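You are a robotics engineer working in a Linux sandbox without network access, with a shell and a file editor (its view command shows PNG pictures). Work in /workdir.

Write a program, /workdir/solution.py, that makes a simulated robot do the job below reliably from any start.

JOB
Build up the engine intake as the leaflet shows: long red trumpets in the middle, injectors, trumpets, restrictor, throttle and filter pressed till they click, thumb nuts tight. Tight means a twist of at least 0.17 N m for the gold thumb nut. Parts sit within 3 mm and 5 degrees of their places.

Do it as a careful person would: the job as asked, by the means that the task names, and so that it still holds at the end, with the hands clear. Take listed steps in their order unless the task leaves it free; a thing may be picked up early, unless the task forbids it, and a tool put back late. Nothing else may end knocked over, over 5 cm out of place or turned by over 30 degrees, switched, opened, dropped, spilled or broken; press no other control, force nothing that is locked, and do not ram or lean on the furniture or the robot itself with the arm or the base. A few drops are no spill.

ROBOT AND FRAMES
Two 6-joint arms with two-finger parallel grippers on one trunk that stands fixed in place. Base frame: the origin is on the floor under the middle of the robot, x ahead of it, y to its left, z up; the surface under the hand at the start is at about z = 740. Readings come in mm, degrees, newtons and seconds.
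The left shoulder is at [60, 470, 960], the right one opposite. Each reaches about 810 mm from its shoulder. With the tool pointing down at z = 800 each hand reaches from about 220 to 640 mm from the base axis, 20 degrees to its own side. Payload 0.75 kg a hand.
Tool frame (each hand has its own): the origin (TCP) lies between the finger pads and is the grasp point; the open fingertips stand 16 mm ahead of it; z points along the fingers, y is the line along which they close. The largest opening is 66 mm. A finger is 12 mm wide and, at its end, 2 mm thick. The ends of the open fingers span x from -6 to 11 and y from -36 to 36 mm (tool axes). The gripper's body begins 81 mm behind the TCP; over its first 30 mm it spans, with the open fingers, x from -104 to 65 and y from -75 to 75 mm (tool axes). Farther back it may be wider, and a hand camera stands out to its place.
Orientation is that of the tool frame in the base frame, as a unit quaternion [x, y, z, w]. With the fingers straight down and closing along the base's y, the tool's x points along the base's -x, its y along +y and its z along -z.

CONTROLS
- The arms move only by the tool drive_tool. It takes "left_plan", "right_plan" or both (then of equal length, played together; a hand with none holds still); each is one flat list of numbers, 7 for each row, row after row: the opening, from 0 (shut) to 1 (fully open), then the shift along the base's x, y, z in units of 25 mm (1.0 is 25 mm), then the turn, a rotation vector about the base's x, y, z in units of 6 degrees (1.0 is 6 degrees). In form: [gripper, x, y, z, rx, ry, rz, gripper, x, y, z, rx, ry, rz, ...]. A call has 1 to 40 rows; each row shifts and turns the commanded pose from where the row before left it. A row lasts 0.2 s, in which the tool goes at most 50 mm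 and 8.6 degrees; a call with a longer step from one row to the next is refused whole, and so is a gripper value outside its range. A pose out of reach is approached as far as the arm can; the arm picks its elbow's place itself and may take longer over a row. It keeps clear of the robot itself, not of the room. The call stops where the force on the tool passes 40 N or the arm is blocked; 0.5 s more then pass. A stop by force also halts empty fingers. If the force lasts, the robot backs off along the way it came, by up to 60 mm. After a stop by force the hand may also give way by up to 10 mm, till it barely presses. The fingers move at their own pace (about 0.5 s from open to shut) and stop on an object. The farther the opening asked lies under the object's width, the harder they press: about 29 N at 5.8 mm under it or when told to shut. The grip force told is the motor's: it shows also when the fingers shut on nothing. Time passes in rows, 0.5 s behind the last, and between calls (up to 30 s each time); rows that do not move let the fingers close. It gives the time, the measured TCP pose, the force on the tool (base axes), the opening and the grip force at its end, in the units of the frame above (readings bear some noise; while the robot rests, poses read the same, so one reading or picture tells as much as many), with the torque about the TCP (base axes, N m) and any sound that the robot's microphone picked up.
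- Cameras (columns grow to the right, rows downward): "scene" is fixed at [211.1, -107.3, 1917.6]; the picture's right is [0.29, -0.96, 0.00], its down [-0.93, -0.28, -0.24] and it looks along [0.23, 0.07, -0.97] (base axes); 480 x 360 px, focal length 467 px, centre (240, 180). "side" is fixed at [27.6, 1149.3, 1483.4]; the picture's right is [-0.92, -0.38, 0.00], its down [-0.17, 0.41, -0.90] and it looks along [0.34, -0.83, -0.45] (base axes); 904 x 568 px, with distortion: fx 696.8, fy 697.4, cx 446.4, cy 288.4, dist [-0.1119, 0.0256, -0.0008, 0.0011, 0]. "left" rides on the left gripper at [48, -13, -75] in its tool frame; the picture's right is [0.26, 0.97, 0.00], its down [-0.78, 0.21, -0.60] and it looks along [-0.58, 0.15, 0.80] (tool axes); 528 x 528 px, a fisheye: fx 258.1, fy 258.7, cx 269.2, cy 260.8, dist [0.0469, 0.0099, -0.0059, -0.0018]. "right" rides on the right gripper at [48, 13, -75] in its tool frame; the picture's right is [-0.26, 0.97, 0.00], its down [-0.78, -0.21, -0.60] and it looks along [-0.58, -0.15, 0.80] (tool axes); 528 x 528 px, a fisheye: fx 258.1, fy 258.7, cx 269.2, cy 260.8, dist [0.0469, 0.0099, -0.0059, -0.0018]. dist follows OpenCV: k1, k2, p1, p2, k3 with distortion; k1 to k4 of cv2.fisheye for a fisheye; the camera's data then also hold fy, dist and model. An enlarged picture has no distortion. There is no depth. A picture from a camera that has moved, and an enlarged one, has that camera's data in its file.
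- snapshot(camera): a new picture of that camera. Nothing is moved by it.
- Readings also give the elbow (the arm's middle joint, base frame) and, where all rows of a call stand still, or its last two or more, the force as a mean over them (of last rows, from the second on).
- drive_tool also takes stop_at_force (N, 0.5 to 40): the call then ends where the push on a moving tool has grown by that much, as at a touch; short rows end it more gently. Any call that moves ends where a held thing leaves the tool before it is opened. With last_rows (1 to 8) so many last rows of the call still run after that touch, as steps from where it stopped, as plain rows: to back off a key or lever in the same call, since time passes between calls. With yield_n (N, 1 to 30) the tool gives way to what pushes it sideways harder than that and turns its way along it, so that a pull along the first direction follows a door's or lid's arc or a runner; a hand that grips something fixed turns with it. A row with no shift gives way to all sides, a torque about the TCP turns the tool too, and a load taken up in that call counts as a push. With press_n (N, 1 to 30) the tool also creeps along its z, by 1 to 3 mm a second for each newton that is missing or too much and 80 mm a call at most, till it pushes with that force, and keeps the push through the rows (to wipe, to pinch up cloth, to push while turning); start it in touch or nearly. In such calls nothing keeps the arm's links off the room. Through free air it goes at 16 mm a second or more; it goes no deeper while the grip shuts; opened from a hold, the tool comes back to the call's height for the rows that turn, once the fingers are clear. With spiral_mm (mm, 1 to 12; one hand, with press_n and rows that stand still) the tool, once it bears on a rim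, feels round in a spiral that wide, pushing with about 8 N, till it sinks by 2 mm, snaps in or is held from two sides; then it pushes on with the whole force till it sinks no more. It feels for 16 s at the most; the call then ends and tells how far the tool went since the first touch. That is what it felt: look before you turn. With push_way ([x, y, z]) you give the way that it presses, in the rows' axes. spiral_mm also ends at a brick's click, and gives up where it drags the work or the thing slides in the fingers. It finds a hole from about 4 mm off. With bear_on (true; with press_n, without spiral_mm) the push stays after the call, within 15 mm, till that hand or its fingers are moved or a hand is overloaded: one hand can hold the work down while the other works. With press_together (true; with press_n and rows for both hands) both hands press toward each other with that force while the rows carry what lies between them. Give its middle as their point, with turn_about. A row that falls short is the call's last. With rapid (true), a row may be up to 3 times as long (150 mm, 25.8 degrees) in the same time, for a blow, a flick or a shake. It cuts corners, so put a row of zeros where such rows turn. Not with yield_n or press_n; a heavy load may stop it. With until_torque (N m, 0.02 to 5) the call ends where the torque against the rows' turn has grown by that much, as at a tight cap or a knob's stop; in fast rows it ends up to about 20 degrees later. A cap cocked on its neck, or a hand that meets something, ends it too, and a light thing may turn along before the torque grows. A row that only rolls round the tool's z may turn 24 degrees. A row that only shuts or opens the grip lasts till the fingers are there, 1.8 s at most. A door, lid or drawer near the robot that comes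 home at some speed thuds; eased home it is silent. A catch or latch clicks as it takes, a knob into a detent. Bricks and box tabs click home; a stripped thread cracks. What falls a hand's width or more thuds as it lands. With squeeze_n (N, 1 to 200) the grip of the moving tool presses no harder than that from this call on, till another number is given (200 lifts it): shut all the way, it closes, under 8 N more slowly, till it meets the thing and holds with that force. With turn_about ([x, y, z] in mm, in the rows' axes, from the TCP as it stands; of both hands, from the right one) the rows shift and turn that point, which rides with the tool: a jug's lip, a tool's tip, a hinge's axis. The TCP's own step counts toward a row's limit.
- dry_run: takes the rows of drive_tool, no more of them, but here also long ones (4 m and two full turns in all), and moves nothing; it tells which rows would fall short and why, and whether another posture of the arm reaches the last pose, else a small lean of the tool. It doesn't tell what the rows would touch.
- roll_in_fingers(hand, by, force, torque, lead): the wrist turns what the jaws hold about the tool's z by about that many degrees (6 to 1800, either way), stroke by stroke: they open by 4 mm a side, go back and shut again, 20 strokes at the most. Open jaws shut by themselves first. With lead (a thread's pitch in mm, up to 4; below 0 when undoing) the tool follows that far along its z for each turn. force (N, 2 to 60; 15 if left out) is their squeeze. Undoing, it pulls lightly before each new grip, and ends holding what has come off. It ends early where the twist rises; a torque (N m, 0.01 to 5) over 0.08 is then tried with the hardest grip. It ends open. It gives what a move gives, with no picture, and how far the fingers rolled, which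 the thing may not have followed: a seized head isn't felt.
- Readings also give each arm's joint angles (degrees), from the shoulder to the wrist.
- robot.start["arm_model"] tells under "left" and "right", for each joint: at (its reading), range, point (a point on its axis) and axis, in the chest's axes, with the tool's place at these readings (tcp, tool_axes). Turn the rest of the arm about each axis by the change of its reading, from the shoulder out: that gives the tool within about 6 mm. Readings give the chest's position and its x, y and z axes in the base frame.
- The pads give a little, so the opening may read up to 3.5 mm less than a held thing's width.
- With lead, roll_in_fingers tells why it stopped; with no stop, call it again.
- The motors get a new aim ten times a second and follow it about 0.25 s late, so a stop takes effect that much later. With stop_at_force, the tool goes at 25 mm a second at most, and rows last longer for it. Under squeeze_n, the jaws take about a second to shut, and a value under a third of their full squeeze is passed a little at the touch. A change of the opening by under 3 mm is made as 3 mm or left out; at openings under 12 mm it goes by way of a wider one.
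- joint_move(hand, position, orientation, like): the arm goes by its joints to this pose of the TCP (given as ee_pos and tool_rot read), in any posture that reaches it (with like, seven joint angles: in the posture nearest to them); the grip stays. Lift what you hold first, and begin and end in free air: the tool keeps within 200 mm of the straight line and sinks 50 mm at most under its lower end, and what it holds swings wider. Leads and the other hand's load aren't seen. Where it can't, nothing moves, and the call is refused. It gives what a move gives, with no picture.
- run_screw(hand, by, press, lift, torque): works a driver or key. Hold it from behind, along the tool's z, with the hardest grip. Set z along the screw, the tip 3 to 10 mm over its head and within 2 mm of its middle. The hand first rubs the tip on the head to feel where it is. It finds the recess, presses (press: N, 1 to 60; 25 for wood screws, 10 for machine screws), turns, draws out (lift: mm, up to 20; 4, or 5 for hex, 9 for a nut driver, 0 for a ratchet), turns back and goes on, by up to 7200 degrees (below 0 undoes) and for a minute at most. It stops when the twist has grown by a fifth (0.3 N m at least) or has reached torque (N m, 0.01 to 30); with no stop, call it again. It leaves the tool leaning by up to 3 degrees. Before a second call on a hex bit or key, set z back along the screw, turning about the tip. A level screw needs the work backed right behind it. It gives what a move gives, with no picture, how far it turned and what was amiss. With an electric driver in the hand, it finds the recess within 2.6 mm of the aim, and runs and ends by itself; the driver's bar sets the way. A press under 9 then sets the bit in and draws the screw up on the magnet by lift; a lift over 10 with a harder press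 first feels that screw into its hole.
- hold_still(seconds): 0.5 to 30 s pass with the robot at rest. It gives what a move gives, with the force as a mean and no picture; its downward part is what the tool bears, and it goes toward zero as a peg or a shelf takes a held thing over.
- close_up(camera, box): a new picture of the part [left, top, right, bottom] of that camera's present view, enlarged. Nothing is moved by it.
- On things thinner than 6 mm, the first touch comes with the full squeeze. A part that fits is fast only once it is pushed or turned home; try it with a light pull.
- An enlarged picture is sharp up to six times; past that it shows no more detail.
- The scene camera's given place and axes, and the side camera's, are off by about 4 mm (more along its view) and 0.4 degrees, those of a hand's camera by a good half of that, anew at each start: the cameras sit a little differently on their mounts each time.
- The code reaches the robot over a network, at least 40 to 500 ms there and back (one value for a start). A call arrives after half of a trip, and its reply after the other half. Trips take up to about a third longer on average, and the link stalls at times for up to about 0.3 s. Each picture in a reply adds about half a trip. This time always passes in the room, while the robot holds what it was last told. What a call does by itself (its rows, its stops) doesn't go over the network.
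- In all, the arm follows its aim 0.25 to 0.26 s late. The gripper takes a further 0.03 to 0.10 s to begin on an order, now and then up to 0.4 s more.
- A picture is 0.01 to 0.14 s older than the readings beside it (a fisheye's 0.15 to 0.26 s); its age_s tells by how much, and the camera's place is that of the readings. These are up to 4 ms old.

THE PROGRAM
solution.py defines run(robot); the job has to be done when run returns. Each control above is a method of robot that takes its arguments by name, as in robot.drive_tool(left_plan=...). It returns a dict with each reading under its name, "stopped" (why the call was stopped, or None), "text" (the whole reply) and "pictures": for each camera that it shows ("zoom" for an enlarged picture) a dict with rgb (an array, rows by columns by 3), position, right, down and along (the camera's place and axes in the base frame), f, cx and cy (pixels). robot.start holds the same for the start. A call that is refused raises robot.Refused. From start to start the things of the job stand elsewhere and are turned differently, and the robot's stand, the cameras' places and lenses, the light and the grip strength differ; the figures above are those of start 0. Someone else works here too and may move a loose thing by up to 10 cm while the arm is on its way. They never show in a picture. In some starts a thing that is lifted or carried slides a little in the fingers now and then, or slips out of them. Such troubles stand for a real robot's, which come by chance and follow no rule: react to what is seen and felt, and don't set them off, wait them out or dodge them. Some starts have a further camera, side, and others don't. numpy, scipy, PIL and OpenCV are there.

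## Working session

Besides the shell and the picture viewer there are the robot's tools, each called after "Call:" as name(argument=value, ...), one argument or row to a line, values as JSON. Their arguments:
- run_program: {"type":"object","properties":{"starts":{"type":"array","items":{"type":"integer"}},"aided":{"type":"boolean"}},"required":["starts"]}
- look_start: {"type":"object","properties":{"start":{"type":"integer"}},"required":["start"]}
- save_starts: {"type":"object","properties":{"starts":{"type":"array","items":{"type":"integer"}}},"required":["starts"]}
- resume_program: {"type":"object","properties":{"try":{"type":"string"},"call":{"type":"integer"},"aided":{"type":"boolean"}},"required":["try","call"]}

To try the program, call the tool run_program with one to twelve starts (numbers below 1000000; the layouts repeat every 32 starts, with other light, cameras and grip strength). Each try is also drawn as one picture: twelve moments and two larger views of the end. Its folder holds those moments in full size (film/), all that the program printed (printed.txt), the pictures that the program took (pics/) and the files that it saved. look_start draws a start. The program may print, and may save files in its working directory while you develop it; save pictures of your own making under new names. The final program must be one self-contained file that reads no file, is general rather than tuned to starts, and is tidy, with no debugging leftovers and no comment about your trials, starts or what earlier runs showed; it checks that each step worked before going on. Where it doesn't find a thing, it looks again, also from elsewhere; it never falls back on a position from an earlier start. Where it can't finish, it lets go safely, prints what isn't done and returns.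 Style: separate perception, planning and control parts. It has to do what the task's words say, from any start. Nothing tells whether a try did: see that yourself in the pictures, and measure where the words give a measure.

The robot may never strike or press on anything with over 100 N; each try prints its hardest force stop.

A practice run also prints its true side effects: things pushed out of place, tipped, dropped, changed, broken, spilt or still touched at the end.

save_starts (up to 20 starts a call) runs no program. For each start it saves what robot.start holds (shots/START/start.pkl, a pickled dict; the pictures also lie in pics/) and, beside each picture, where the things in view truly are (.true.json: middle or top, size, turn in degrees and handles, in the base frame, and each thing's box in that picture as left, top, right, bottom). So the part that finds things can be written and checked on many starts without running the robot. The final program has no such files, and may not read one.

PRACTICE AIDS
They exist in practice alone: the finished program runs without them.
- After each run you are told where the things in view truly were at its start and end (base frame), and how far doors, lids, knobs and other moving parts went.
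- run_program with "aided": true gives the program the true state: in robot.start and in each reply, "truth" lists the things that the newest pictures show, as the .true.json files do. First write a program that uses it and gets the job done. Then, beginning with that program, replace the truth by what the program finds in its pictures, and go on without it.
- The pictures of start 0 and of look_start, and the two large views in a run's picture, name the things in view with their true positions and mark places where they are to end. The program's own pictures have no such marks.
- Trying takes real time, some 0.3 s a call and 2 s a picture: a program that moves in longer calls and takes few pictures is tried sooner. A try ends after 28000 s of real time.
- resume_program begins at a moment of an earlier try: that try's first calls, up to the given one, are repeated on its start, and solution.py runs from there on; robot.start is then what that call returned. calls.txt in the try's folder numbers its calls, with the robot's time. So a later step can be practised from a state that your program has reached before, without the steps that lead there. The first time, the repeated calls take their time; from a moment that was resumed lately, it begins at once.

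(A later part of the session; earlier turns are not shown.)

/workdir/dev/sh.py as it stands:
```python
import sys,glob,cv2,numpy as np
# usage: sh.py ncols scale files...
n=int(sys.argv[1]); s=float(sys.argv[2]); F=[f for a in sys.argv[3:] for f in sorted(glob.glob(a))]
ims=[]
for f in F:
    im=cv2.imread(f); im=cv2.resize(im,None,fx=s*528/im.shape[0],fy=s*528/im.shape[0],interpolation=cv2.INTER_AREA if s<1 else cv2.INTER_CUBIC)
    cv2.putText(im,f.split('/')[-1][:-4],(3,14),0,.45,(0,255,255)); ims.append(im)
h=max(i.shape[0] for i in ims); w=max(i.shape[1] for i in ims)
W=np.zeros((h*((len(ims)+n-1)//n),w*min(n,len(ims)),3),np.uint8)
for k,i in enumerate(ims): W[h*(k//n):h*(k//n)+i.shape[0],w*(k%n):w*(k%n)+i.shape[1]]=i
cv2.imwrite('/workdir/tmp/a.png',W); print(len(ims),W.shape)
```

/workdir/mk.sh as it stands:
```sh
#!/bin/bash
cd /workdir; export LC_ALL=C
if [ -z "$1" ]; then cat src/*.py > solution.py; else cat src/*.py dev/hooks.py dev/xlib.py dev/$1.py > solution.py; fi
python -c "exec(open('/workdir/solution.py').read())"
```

```bash
cd /workdir; ./mk.sh; cat dev/lg.sh; grep -v "  fit " runs/042_start16/log.txt | awk '$1>=196 && $1<=262' | cut -c1-230 | head -50
```

```text
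#!/bin/bash
# lg.sh run start a b [pattern]
grep -v ' fit ' /workdir/runs/$1_start$2/log.txt | awk -v a=$3 -v b=$4 '$1>=a && $1<=b' | grep -E "${5:-.}" | sed -E 's/^ *([0-9]+) +[0-9.]+ /\1 /; s/ +/ /g; s/\[ /[/g; s/\.0([],  ])/\1/g; s/ \(the readings are from after the stop\)//; s/the force on the tool passed its limit at/FORCE/' | cut -c1-150
 196  335.7 SEEN pillar 0.64 [ 0.1  0.4  0.3 -0.3  0.1  0. ] y-0.1 T [427.0, 185.0] z[754.0, 800.0] yaw -137.0 tilt 0
 197  337.4 CHECKPOINT rail_pillars
 197  337.4 ===== fuel rail [-78.   0.  60.]
 197  337.4 PLAN 1.3 left lean 15 pick -89 place -90 l15 r0 h12 final [282.  84.] [426. 122. 800.]
 204  347.3 load [-1.7  0.9 -0.9] tilt 1.8 open 21.8 T [284.0, 78.0] z[784.0, 803.0] yaw -89.0 tilt 0
 205  350.6   !  {} row 7 (left hand): the held thing left the tool; CMD=MEAS ['heard: thud']
 205  350.6 MISHAP the fuel rail has left the fingers
 218  360.3 SURVEY {'fuel ': 1, 'rack': 1, 'plenu': 1, 'injec': 0, 'short': 2, 'long ': 2, 'restr': 1, 'thumb': 4, 'air f': 1, 'throt': 1, 'pilla': 0} [('fuel rail', array([251.,  94., 749.]), array([-0.,  0.,  1.])), ('plenum cov
 218  360.3 ===== fuel rail [-78.   0.  60.]
 218  360.3 PLAN 9.2 left lean 20 pick -100 place -60 l20 r-15 h14 relay [251.  94.] [320. -60. 740.]
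 227  390.6 load [ 0.2  0.9 -1. ] tilt 16.0 open 17.8 T [252.0, 87.0] z[784.0, 811.0] yaw -100.0 tilt 74
 229  395.2 load [ 0.3  3.3 -0.5] tilt 0.8 open 17.8 T [318.0, -62.0] z[743.0, 784.0] yaw -61.0 tilt 89
 236  405.3 hover l pinch [-184.8 -185.9   19.9] h -60 l 24 F [-1.  0.  1.] Mz -0.09 open 17.8
 237  407.2 AIM True
 238  408.9 down [ 1.5 -3.1 -1.1]
 241  413.7 PLAN 0.9 left lean 20 pick -60 place -90 l20 r0 h12 final [322. -63.] [426. 122. 800.]
 250  425.6 load [0.1 0.5 0.8] tilt 4.1 open 17.8 T [319.0, -69.0] z[783.0, 805.0] yaw -60.0 tilt 90
 252  429.7 load [0.5 0.8 1.6] tilt 0.3 open 17.8 T [428.0, 122.0] z[836.0, 878.0] yaw -91.0 tilt 90
 256  435.8 hover off [ 0.8  0.2 35.1 -0.1  0.5 -0.2] F [ 4. -5. -9.] open 17.8
 258  439.5 push 4 off [-0.   0.2 30.   0.3  0.5 -0.3] F [ 1. -1.  4.] open 17.8
 258  439.5 AIM False off [-0.   0.2 30.   0.3  0.5 -0.3] F [ 1. -1.  4.] open 17.8
 262  443.9 load [0.8 1.1 1.7] tilt 3.8 open 17.8 T [427.0, 118.0] z[848.0, 872.0] yaw -91.0 tilt 90
```

```bash
cd /workdir; awk '$1>=1470' runs/042_start48/log.txt | cut -c1-330 | grep -v "sup 0.[012]" | head -90
```

```text
1471 2801.8 hover r pinch [-212.1 -168.4   45.8] h 30 l 21 F [ 2.  4. -7.] Mz 0.05 open 35.3
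1472 2803.8 AIM True
1473 2806.0 down [ 2.9  3.4 -1.2]
1476 2811.4 PLAN 0.2 left lean 20 pick -50 place -50 l20 r0 h39 final [293. -57.] [503. 109. 913.]
1479 2827.2 MISHAP the throttle is not where it was
1488 2839.3 SURVEY {'fuel ': 0, 'rack': 1, 'plenu': 0, 'injec': 0, 'short': 0, 'long ': 0, 'restr': 0, 'thumb': 0, 'air f': 1, 'throt': 1, 'pilla': 0} [('throttle', array([353.,  -2., 759.]), array([ 0., -0.,  1.]))]
1488 2839.3 ===== throttle [  0.   0. 173.]
1488 2839.3 PLAN 0.2 left lean 20 pick -44 place -50 l20 r0 h39 final [353.  -2.] [503. 109. 913.]
1490 2858.3   fit throttle sup 0.74 n 444 [-0.55 -0.31  0.44  0.49 -0.25 -0.  ] 0.6s
1490 2858.3   fit throttle sup 0.73 n 533 [-0.03 -0.01 -0.07 -0.08  0.   -0.36] 0.8s
1490 2858.3   fit throttle sup 0.69 n 293 [ 0.64  0.39  0.06 -0.43  0.28 -0.  ] 0.6s
1490 2858.3   fit throttle sup 0.70 n 397 [-0.06  0.04  0.21  0.05 -0.13 -0.16] 0.9s
1494 2872.5   !  {} row 6 (left hand): the held thing left the tool; CMD=MEAS []
1494 2872.5 MISHAP the throttle has left the fingers
1506 2884.1 SURVEY {'fuel ': 0, 'rack': 1, 'plenu': 0, 'injec': 0, 'short': 0, 'long ': 0, 'restr': 0, 'thumb': 0, 'air f': 1, 'throt': 1, 'pilla': 0} [('throttle', array([286.,  41., 759.]), array([-0.01,  0.01, -1.  ]))]
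1506 2884.1 ===== throttle [  0.   0. 173.]
1506 2884.1 PLAN 37.3 right lean 56 pick 105 place 90 l-35 r0 h1 relay [286.  41.] [ 530. -370.  763.]
1508 2925.4   fit throttle sup 0.55 n 214 [ 0.74  0.9   1.55 -0.37  0.24 -0.  ] 0.4s
1508 2925.4   fit throttle sup 0.61 n 270 [-0.05 -0.02  0.07  0.07 -0.03 -0.12] 0.7s
1508 2925.4   fit throttle sup 0.38 n 293 [-0.55 -1.12  1.17  0.06 -0.5  -0.  ] 0.4s
1508 2925.4   fit throttle sup 0.42 n 339 [-1.34  0.29 -0.31 -0.5  -0.54  0.24] 0.5s
1512 2937.7   !  {} row 6 (right hand): the held thing left the tool; CMD=MEAS []
1512 2937.7 MISHAP the throttle has left the fingers
1524 2949.1 SURVEY {'fuel ': 0, 'rack': 1, 'plenu': 0, 'injec': 0, 'short': 0, 'long ': 0, 'restr': 0, 'thumb': 0, 'air f': 1, 'throt': 1, 'pilla': 0} [('throttle', array([199., 104., 759.]), array([ 0., -0., -1.]))]
1524 2949.1 ===== throttle [  0.   0. 173.]
1524 2949.1 PLAN 41.1 left lean 55 pick -168 place 45 l-35 r0 h1 relay [199. 104.] [544. 404. 763.]
1526 2991.4 MISHAP the throttle is not where it was
1536 3006.7 SURVEY {'fuel ': 0, 'rack': 1, 'plenu': 0, 'injec': 0, 'short': 0, 'long ': 0, 'restr': 0, 'thumb': 0, 'air f': 1, 'throt': 0, 'pilla': 0} []
1538 3017.7 SURVEY {'fuel ': 0, 'rack': 1, 'plenu': 0, 'injec': 0, 'short': 0, 'long ': 0, 'restr': 0, 'thumb': 0, 'air f': 1, 'throt': 0, 'pilla': 0} []
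1540 3035.8 SURVEY {'fuel ': 0, 'rack': 1, 'plenu': 0, 'injec': 0, 'short': 0, 'long ': 0, 'restr': 0, 'thumb': 0, 'air f': 1, 'throt': 0, 'pilla': 0} []
1542 3039.7 SURVEY {'fuel ': 0, 'rack': 1, 'plenu': 0, 'injec': 0, 'short': 0, 'long ': 0, 'restr': 0, 'thumb': 0, 'air f': 1, 'throt': 0, 'pilla': 0} []
1545 3067.0 SURVEY {'fuel ': 0, 'rack': 1, 'plenu': 0, 'injec': 0, 'short': 0, 'long ': 0, 'restr': 0, 'thumb': 0, 'air f': 1, 'throt': 0, 'pilla': 0} []
1547 3070.9 SURVEY {'fuel ': 0, 'rack': 1, 'plenu': 0, 'injec': 0, 'short': 0, 'long ': 0, 'restr': 0, 'thumb': 0, 'air f': 1, 'throt': 0, 'pilla': 0} []
1549 3079.8 SURVEY {'fuel ': 0, 'rack': 1, 'plenu': 0, 'injec': 0, 'short': 0, 'long ': 0, 'restr': 0, 'thumb': 0, 'air f': 1, 'throt': 0, 'pilla': 0} []
1549 3079.8 ===== throttle [  0.   0. 173.]
1549 3079.8 MISHAP no throttle was found
1558 3104.1 SURVEY {'fuel ': 0, 'rack': 1, 'plenu': 0, 'injec': 0, 'short': 0, 'long ': 0, 'restr': 0, 'thumb': 0, 'air f': 1, 'throt': 0, 'pilla': 0} []
1560 3114.8 SURVEY {'fuel ': 0, 'rack': 1, 'plenu': 0, 'injec': 0, 'short': 0, 'long ': 0, 'restr': 0, 'thumb': 0, 'air f': 1, 'throt': 0, 'pilla': 0} []
1562 3128.2   fit throttle sup 0.32 n 71 [ 5.97 -0.16 -0.03  0.    3.74 -1.19] 0.1s
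1562 3128.2 SURVEY {'fuel ': 0, 'rack': 1, 'plenu': 0, 'injec': 0, 'short': 0, 'long ': 0, 'restr': 0, 'thumb': 0, 'air f': 1, 'throt': 0, 'pilla': 0} []
1564 3136.7 SURVEY {'fuel ': 0, 'rack': 1, 'plenu': 0, 'injec': 0, 'short': 0, 'long ': 0, 'restr': 0, 'thumb': 0, 'air f': 1, 'throt': 0, 'pilla': 0} []
1567 3164.7 SURVEY {'fuel ': 0, 'rack': 1, 'plenu': 0, 'injec': 0, 'short': 0, 'long ': 0, 'restr': 0, 'thumb': 0, 'air f': 1, 'throt': 0, 'pilla': 0} []
1569 3168.5 SURVEY {'fuel ': 0, 'rack': 1, 'plenu': 0, 'injec': 0, 'short': 0, 'long ': 0, 'restr': 0, 'thumb': 0, 'air f': 1, 'throt': 0, 'pilla': 0} []
1571 3177.3 SURVEY {'fuel ': 0, 'rack': 1, 'plenu': 0, 'injec': 0, 'short': 0, 'long ': 0, 'restr': 0, 'thumb': 0, 'air f': 1, 'throt': 0, 'pilla': 0} []
1571 3177.3 ===== throttle [  0.   0. 173.]
1571 3177.3 MISHAP no throttle was found
1580 3201.7 SURVEY {'fuel ': 0, 'rack': 1, 'plenu': 0, 'injec': 0, 'short': 0, 'long ': 0, 'restr': 0, 'thumb': 0, 'air f': 1, 'throt': 1, 'pilla': 0} [('throttle', array([199., 103., 759.]), array([ 0., -0., -1.]))]
1580 3201.7 ===== throttle [  0.   0. 173.]
1580 3201.7 PLAN 41.2 left lean 55 pick -168 place 45 l-35 r0 h1 relay [199. 103.] [544. 404. 763.]
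1582 3244.2 MISHAP the throttle is not where it was
1582 3244.2 TROUBLE the throttle is not where it was
```

View /workdir/runs/042_start48/film.png

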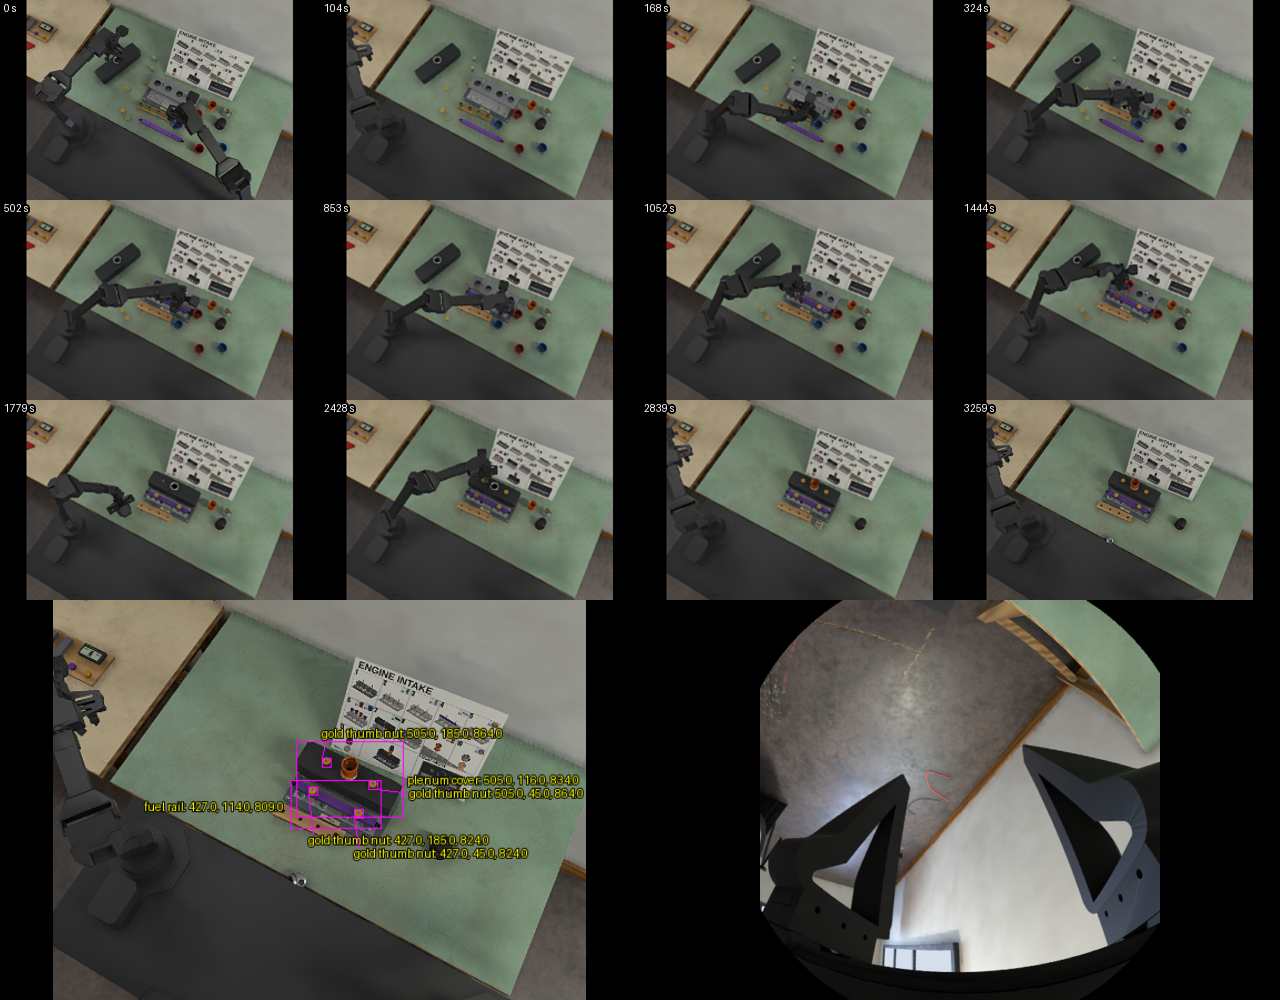

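```bash
cd /workdir; for f in runs/0{25,26,27,28,29,3?,4?}_*/log.txt; do n=$(grep -c "MISHAP.*left the fingers\|MISHAP.*doesn't show" $f); s=$(grep -c "CHECKPOINT" $f); if [ $n -gt 0 ]; then echo "== $f cps $s"; grep -v "  fit " $f | grep -E "PLAN |left the tool|MISHAP.*(left the|show)" | grep -B2 "MISHAP" | grep -v "^--" | sed -E 's/ +/ /g; s/the held thing left the tool; CMD=MEAS//' | cut -c1-130; fi; done 2>/dev/null | head -100; ls -d runs/0{25,26,27,28,29,3?,4?}_*/log.txt 2>/dev/null | wc -l
```

```text
== runs/025_start3/log.txt cps 9
1598 2847.0 PLAN 2.1 right lean 40 pick 48 place 60 [ 612. -296.] [507. 23. 913.]
1608 2864.1 ! {} row 6 (right hand):  []
1608 2864.1 MISHAP the throttle has left the fingers
== runs/025_start6/log.txt cps 11
 962 1524.9 PLAN 3.8 left lean 40 pick 70 place -50 [449. 384.] [565. 10. 796.]
 969 1540.8 ! {} row 6 (left hand):  []
 969 1540.8 MISHAP the plenum cover has left the fingers
== runs/030_start38/log.txt cps 1
 78 193.6 MISHAP the long trumpet doesn't show in the fingers
 82 199.9 MISHAP the long trumpet doesn't show in the fingers
 86 205.4 MISHAP the long trumpet doesn't show in the fingers
== runs/033_start70/log.txt cps 11
 869 1612.2 PLAN 1.0 right lean 20 pick -40 place 40 l20 r0 h31 final [ 510. -437.] [559. -95. 788.]
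 875 1632.0 ! {} row 6 (right hand):  []
 875 1632.0 MISHAP the short trumpet has left the fingers
== runs/033_start73/log.txt cps 11
1475 2361.3 PLAN 1.6 right lean 35 pick 60 place 40 l35 r-0 h55 final [ 586. -284.] [550. -41. 863.]
1484 2380.5 ! {} row 4 (right hand):  []
1484 2380.5 MISHAP the restrictor has left the fingers
== runs/035_start108/log.txt cps 8
1607 2620.7 PLAN 2.9 left lean 35 pick -90 place -40 l35 r-0 h12 final [405. 173.] [597. 81. 858.]
1967 3164.1 PLAN 6.9 right lean 55 pick 50 place 40 l55 r-0 h55 final [ 646. -181.] [597. 11. 863.]
1988 3202.3 MISHAP the restrictor has left the fingers
== runs/037_start130/log.txt cps 11
 802 1489.7 PLAN 1.6 right lean 35 pick -10 place 50 l35 r0 h45 final [ 495. -211.] [557. -33. 788.]
 812 1516.1 ! {} row 14 (right hand):  []
 812 1516.1 MISHAP the long trumpet has left the fingers
== runs/037_start131/log.txt cps 2
 143 259.8 PLAN 0.9 left lean 30 pick -50 place -70 l30 r0 h40 final [617. 202.] [433. -59. 754.]
 152 274.6 ! {} row 8 (left hand):  []
 152 274.6 MISHAP the pillar has left the fingers
== runs/040_start163/log.txt cps 2
 43 380.2 PLAN 7.0 right lean 10 pick 50 place 10 l10 r0 h45 relay [ 278. -206.] [ 530. -390. 740.]
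 49 425.7 ! {} row 6 (right hand):  []
 49 425.7 MISHAP the long trumpet has left the fingers
== runs/042_start16/log.txt cps 3
 197 337.4 PLAN 1.3 left lean 15 pick -89 place -90 l15 r0 h12 final [282. 84.] [426. 122. 800.]
 205 350.6 ! {} row 7 (left hand):  ['heard: thud']
 205 350.6 MISHAP the fuel rail has left the fingers
== runs/042_start48/log.txt cps 9
1488 2839.3 PLAN 0.2 left lean 20 pick -44 place -50 l20 r0 h39 final [353. -2.] [503. 109. 913.]
1494 2872.5 ! {} row 6 (left hand):  []
1494 2872.5 MISHAP the throttle has left the fingers
1506 2884.1 PLAN 37.3 right lean 56 pick 105 place 90 l-35 r0 h1 relay [286. 41.] [ 530. -370. 763.]
1512 2937.7 ! {} row 6 (right hand):  []
1512 2937.7 MISHAP the throttle has left the fingers
67
```

```bash
cd /workdir; cat > dev/sl.py <<'EOF'
import glob,re,numpy as np
for f in sorted(glob.glob('/workdir/runs/0[34][0-9]_start*/log.txt')):
    L=open(f).read().split('\n'); kind=None; seq=[]; out=[]; n=0
    def flush():
        global n
        if seq:
            n+=1; A=np.array([s[1] for s in seq]); 
            d=np.abs(np.diff(A,axis=0)).max() if len(A)>1 else 0; 
            if np.linalg.norm(A[0,:3])>4.2 or A[0,3]>7 and A[0,3]<60 or (len(A)>1 and np.linalg.norm(A[1,:3]-A[0,:3])>2.5): out.append('%s@%d %s'%(kind,seq[0][0],' '.join(str(a.tolist()) for a in A[:2])))
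        seq.clear()
    for l in L:
        if '=====' in l: flush(); kind=l.split('===== ')[1].split(' [')[0]
        if ' PLAN ' in l: flush()
        m=re.match(r'\s*(\d+)\s+\S+ load \[(.*?)\] tilt (\S+)',l)
        if m: seq.append((int(m[1]),[float(x) for x in m[2].split()]+[float(m[3])]))
    flush()
    if n>10 or out: print(f.split('/')[-2],n,'OUT' if 'left the tool' in '\n'.join(L) else '',' | '.join(out)[:420])
EOF
python dev/sl.py
```

```text
031_start33 20  short trumpet@756 [-1.0, 1.2, 7.9, 4.3] [-1.0, 1.2, 7.9, 0.4] | throttle@1486 [-0.3, 1.4, 1.7, 0.2] [3.4, 1.5, 6.2, 1.8]
031_start36 21  pillar@193 [-0.6, -0.2, 4.2, 22.4] [-0.7, -0.3, 4.4, 0.2]
031_start39 21  throttle@1638 [-1.1, 3.0, 1.5, 1.4] [0.8, 0.1, 3.7, 7.9]
031_start44 23  
031_start45 21  air filter@1918 [-0.3, 0.0, -2.1, 1.1] [4.1, -0.2, 2.6, 1.1]
031_start46 22  
031_start47 21  
032_start43 2  fuel rail@209 [1.6, 0.2, 1.0, 13.3] [0.5, 0.3, 1.6, 0.5]
033_start64 19  
033_start66 20 OUT 
033_start67 21  
033_start69 20  
033_start70 20 OUT 
033_start72 19  
033_start73 20 OUT throttle@1571 [-6.5, 1.0, 6.1, 0.4] [-6.5, 1.0, 6.2, 0.2]
033_start74 20  
035_start100 22  pillar@190 [-3.4, 0.8, 4.7, 27.2] [-2.9, 0.6, 3.7, 0.0]
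035_start103 21  
035_start107 19  
035_start108 20  thumb nut@1098 [0.5, 0.8, 0.1, 0.5] [2.1, 0.8, 2.1, 0.5]
035_start109 21  
035_start110 25  
035_start111 24  
035_start97 22 OUT fuel rail@206 [0.2, 1.1, 0.6, 13.2] [0.5, 0.8, 1.3, 0.9]
037_start108 24 OUT 
037_start111 21 OUT 
037_start130 22 OUT 
037_start133 20  
037_start134 19  
037_start136 20  fuel rail@224 [-1.7, 1.5, -3.7, 14.2] [-1.7, 1.5, -3.7, 0.4]
037_start137 20  long trumpet@848 [-5.2, 1.1, -4.9, 7.3] [-5.2, 1.2, -5.0, 0.1] | thumb nut@956 [0.6, 0.3, 0.2, 0.6] [2.8, 0.4, 2.3, 0.7] | air filter@1593 [-1.3, 0.4, -2.5, 1.4] [1.2, 0.4, 0.4, 0.9]
042_start16 14 OUT fuel rail@227 [0.2, 0.9, -1.0, 16.0] [0.3, 3.3, -0.5, 0.8] | fuel rail@380 [-0.7, 0.8, -0.3, 4.5] [0.2, 1.6, 2.6, 1.3] | fuel rail@540 [0.9, 1.4, 1.0, 2.6] [3.0, 3.3, 5.1, 2.3] | fuel rail@830 [3.3, 0.5, 5.8, 1.2] [3.3, 0.4, 5.8, 0.7]
042_start48 18 OUT 
042_start50 23 OUT 
042_start55 22  
```

```bash
cd /workdir; ls runs/042_start16/fits | grep "rail.jpg" | head -12 | tr '\n' ' '; grep "fit fuel" runs/042_start16/log.txt | head -12 | cut -c1-110; python dev/sh.py 3 0.85 'runs/042_start16/fits/0199*rail.jpg' 'runs/042_start16/fits/022[0-9]*rail.jpg' 'runs/042_start16/fits/024[0-9]*rail.jpg'
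```

```text
0199_051_fuel_rail.jpg 0204_052_fuel_rail.jpg 0220_053_fuel_rail.jpg 0227_054_fuel_rail.jpg 0229_055_fuel_rail.jpg 0243_056_fuel_rail.jpg 0250_057_fuel_rail.jpg 0252_058_fuel_rail.jpg 0262_060_fuel_rail.jpg 0271_062_fuel_rail.jpg 0280_064_fuel_rail.jpg 0287_066_fuel_rail.jpg  199  340.6   fit fuel_rail sup 0.95 n 346 [ 0.01 -0.58  0.01  0.01  0.05 -0.12] 0.5s
 204  347.3   fit fuel_rail sup 0.93 n 446 [ 1.42  1.04  0.8  -1.26  0.09 -0.11] 0.6s
 220  381.4   fit fuel_rail sup 0.47 n 244 [ 0.94  2.6   1.18  0.05 -0.01 -0.12] 0.5s
 227  390.6   fit fuel_rail sup 0.50 n 290 [-0.43  1.38 -0.21 -0.14  4.3   1.18] 0.6s
 229  395.2   fit fuel_rail sup 0.62 n 421 [ 0.06  2.37 -0.47  1.03 -0.26 -1.37] 0.6s
 243  416.3   fit fuel_rail sup 0.46 n 245 [-1.95 -3.85  1.54 -0.06 -0.03  0.75] 0.6s
 250  425.6   fit fuel_rail sup 0.52 n 286 [-0.28  0.43 -1.56 -0.19  3.89  1.26] 0.6s
 252  429.7   fit fuel_rail sup 0.57 n 290 [-0.07  0.27 -0.91 -0.12 -0.17 -0.16] 0.6s
 262  443.9   fit fuel_rail sup 0.58 n 291 [-0.11  0.31 -0.17 -0.09  3.89 -0.11] 0.6s
 271  457.1   fit fuel_rail sup 0.60 n 295 [-0.05  0.28 -0.28 -0.07  3.21  0.02] 0.6s
 280  470.0   fit fuel_rail sup 0.73 n 425 [-0.15  2.03 -4.04  1.25  1.7  -0.87] 0.6s
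 287  480.7   fit fuel_rail sup 0.66 n 418 [ 0.01 -0.15  2.66  0.23  1.79 -0.11] 0.6s
5 (898, 1347, 3)
```

View /workdir/tmp/a.png

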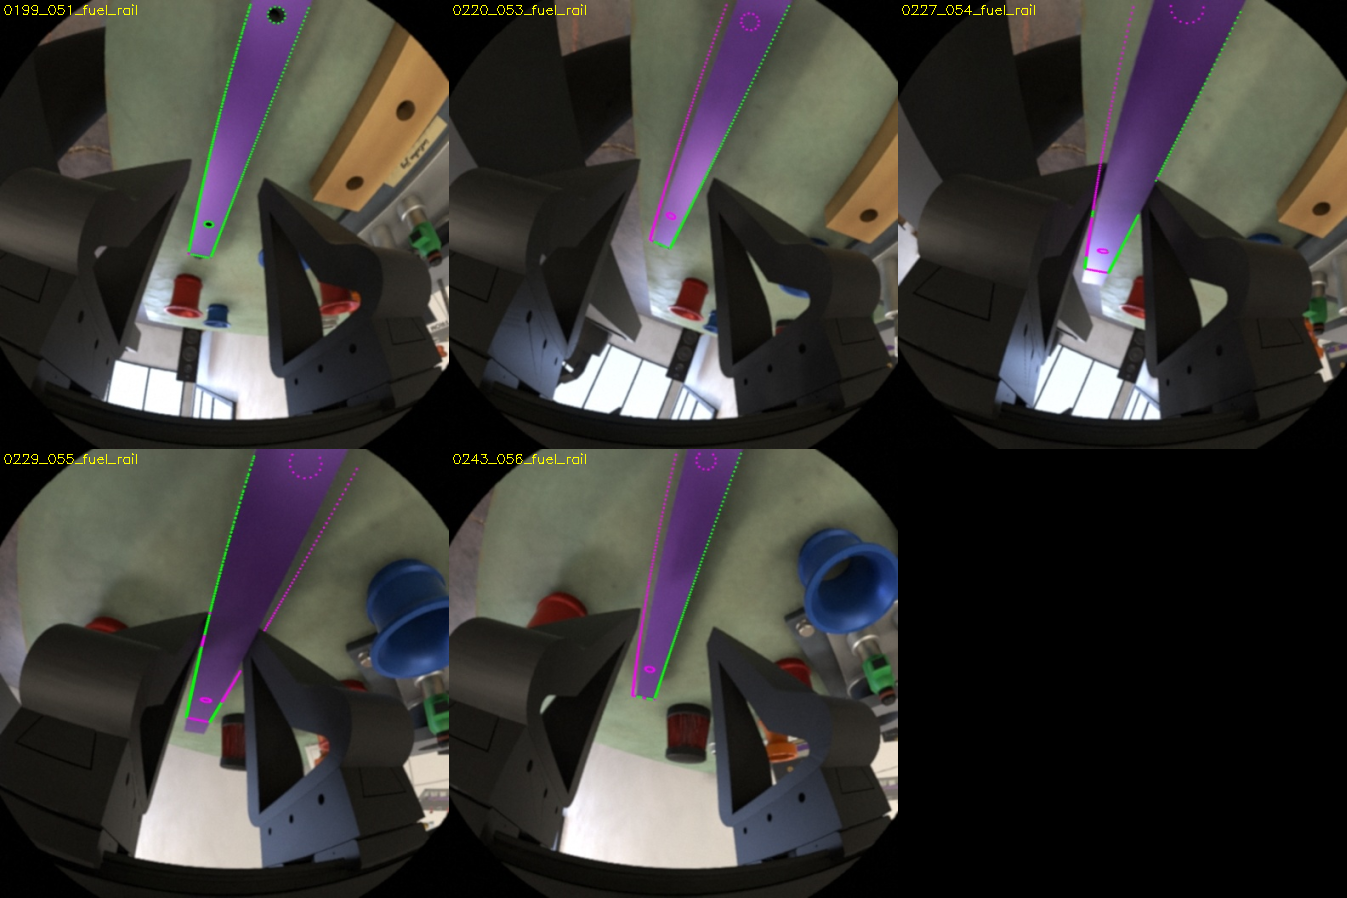

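```bash
cd /workdir; ls; wc -l src/* solution.py
```

```text
dev
mk.sh
pics
runs
shots
solution.py
src
src_v1
src_v2
src_v3
src_v4
src_v5
src_v6
src_v7
src_v8
src_v9
start0
tmp
   124 src/a_head.py
   173 src/b_solids.py
   148 src/c_things.py
    89 src/cc_robot.py
   266 src/d_vision.py
   157 src/e_survey.py
   163 src/ee_bench.py
   404 src/f_plan.py
   256 src/g_arm.py
   391 src/i_job.py
  2171 solution.py
  4342 total
```

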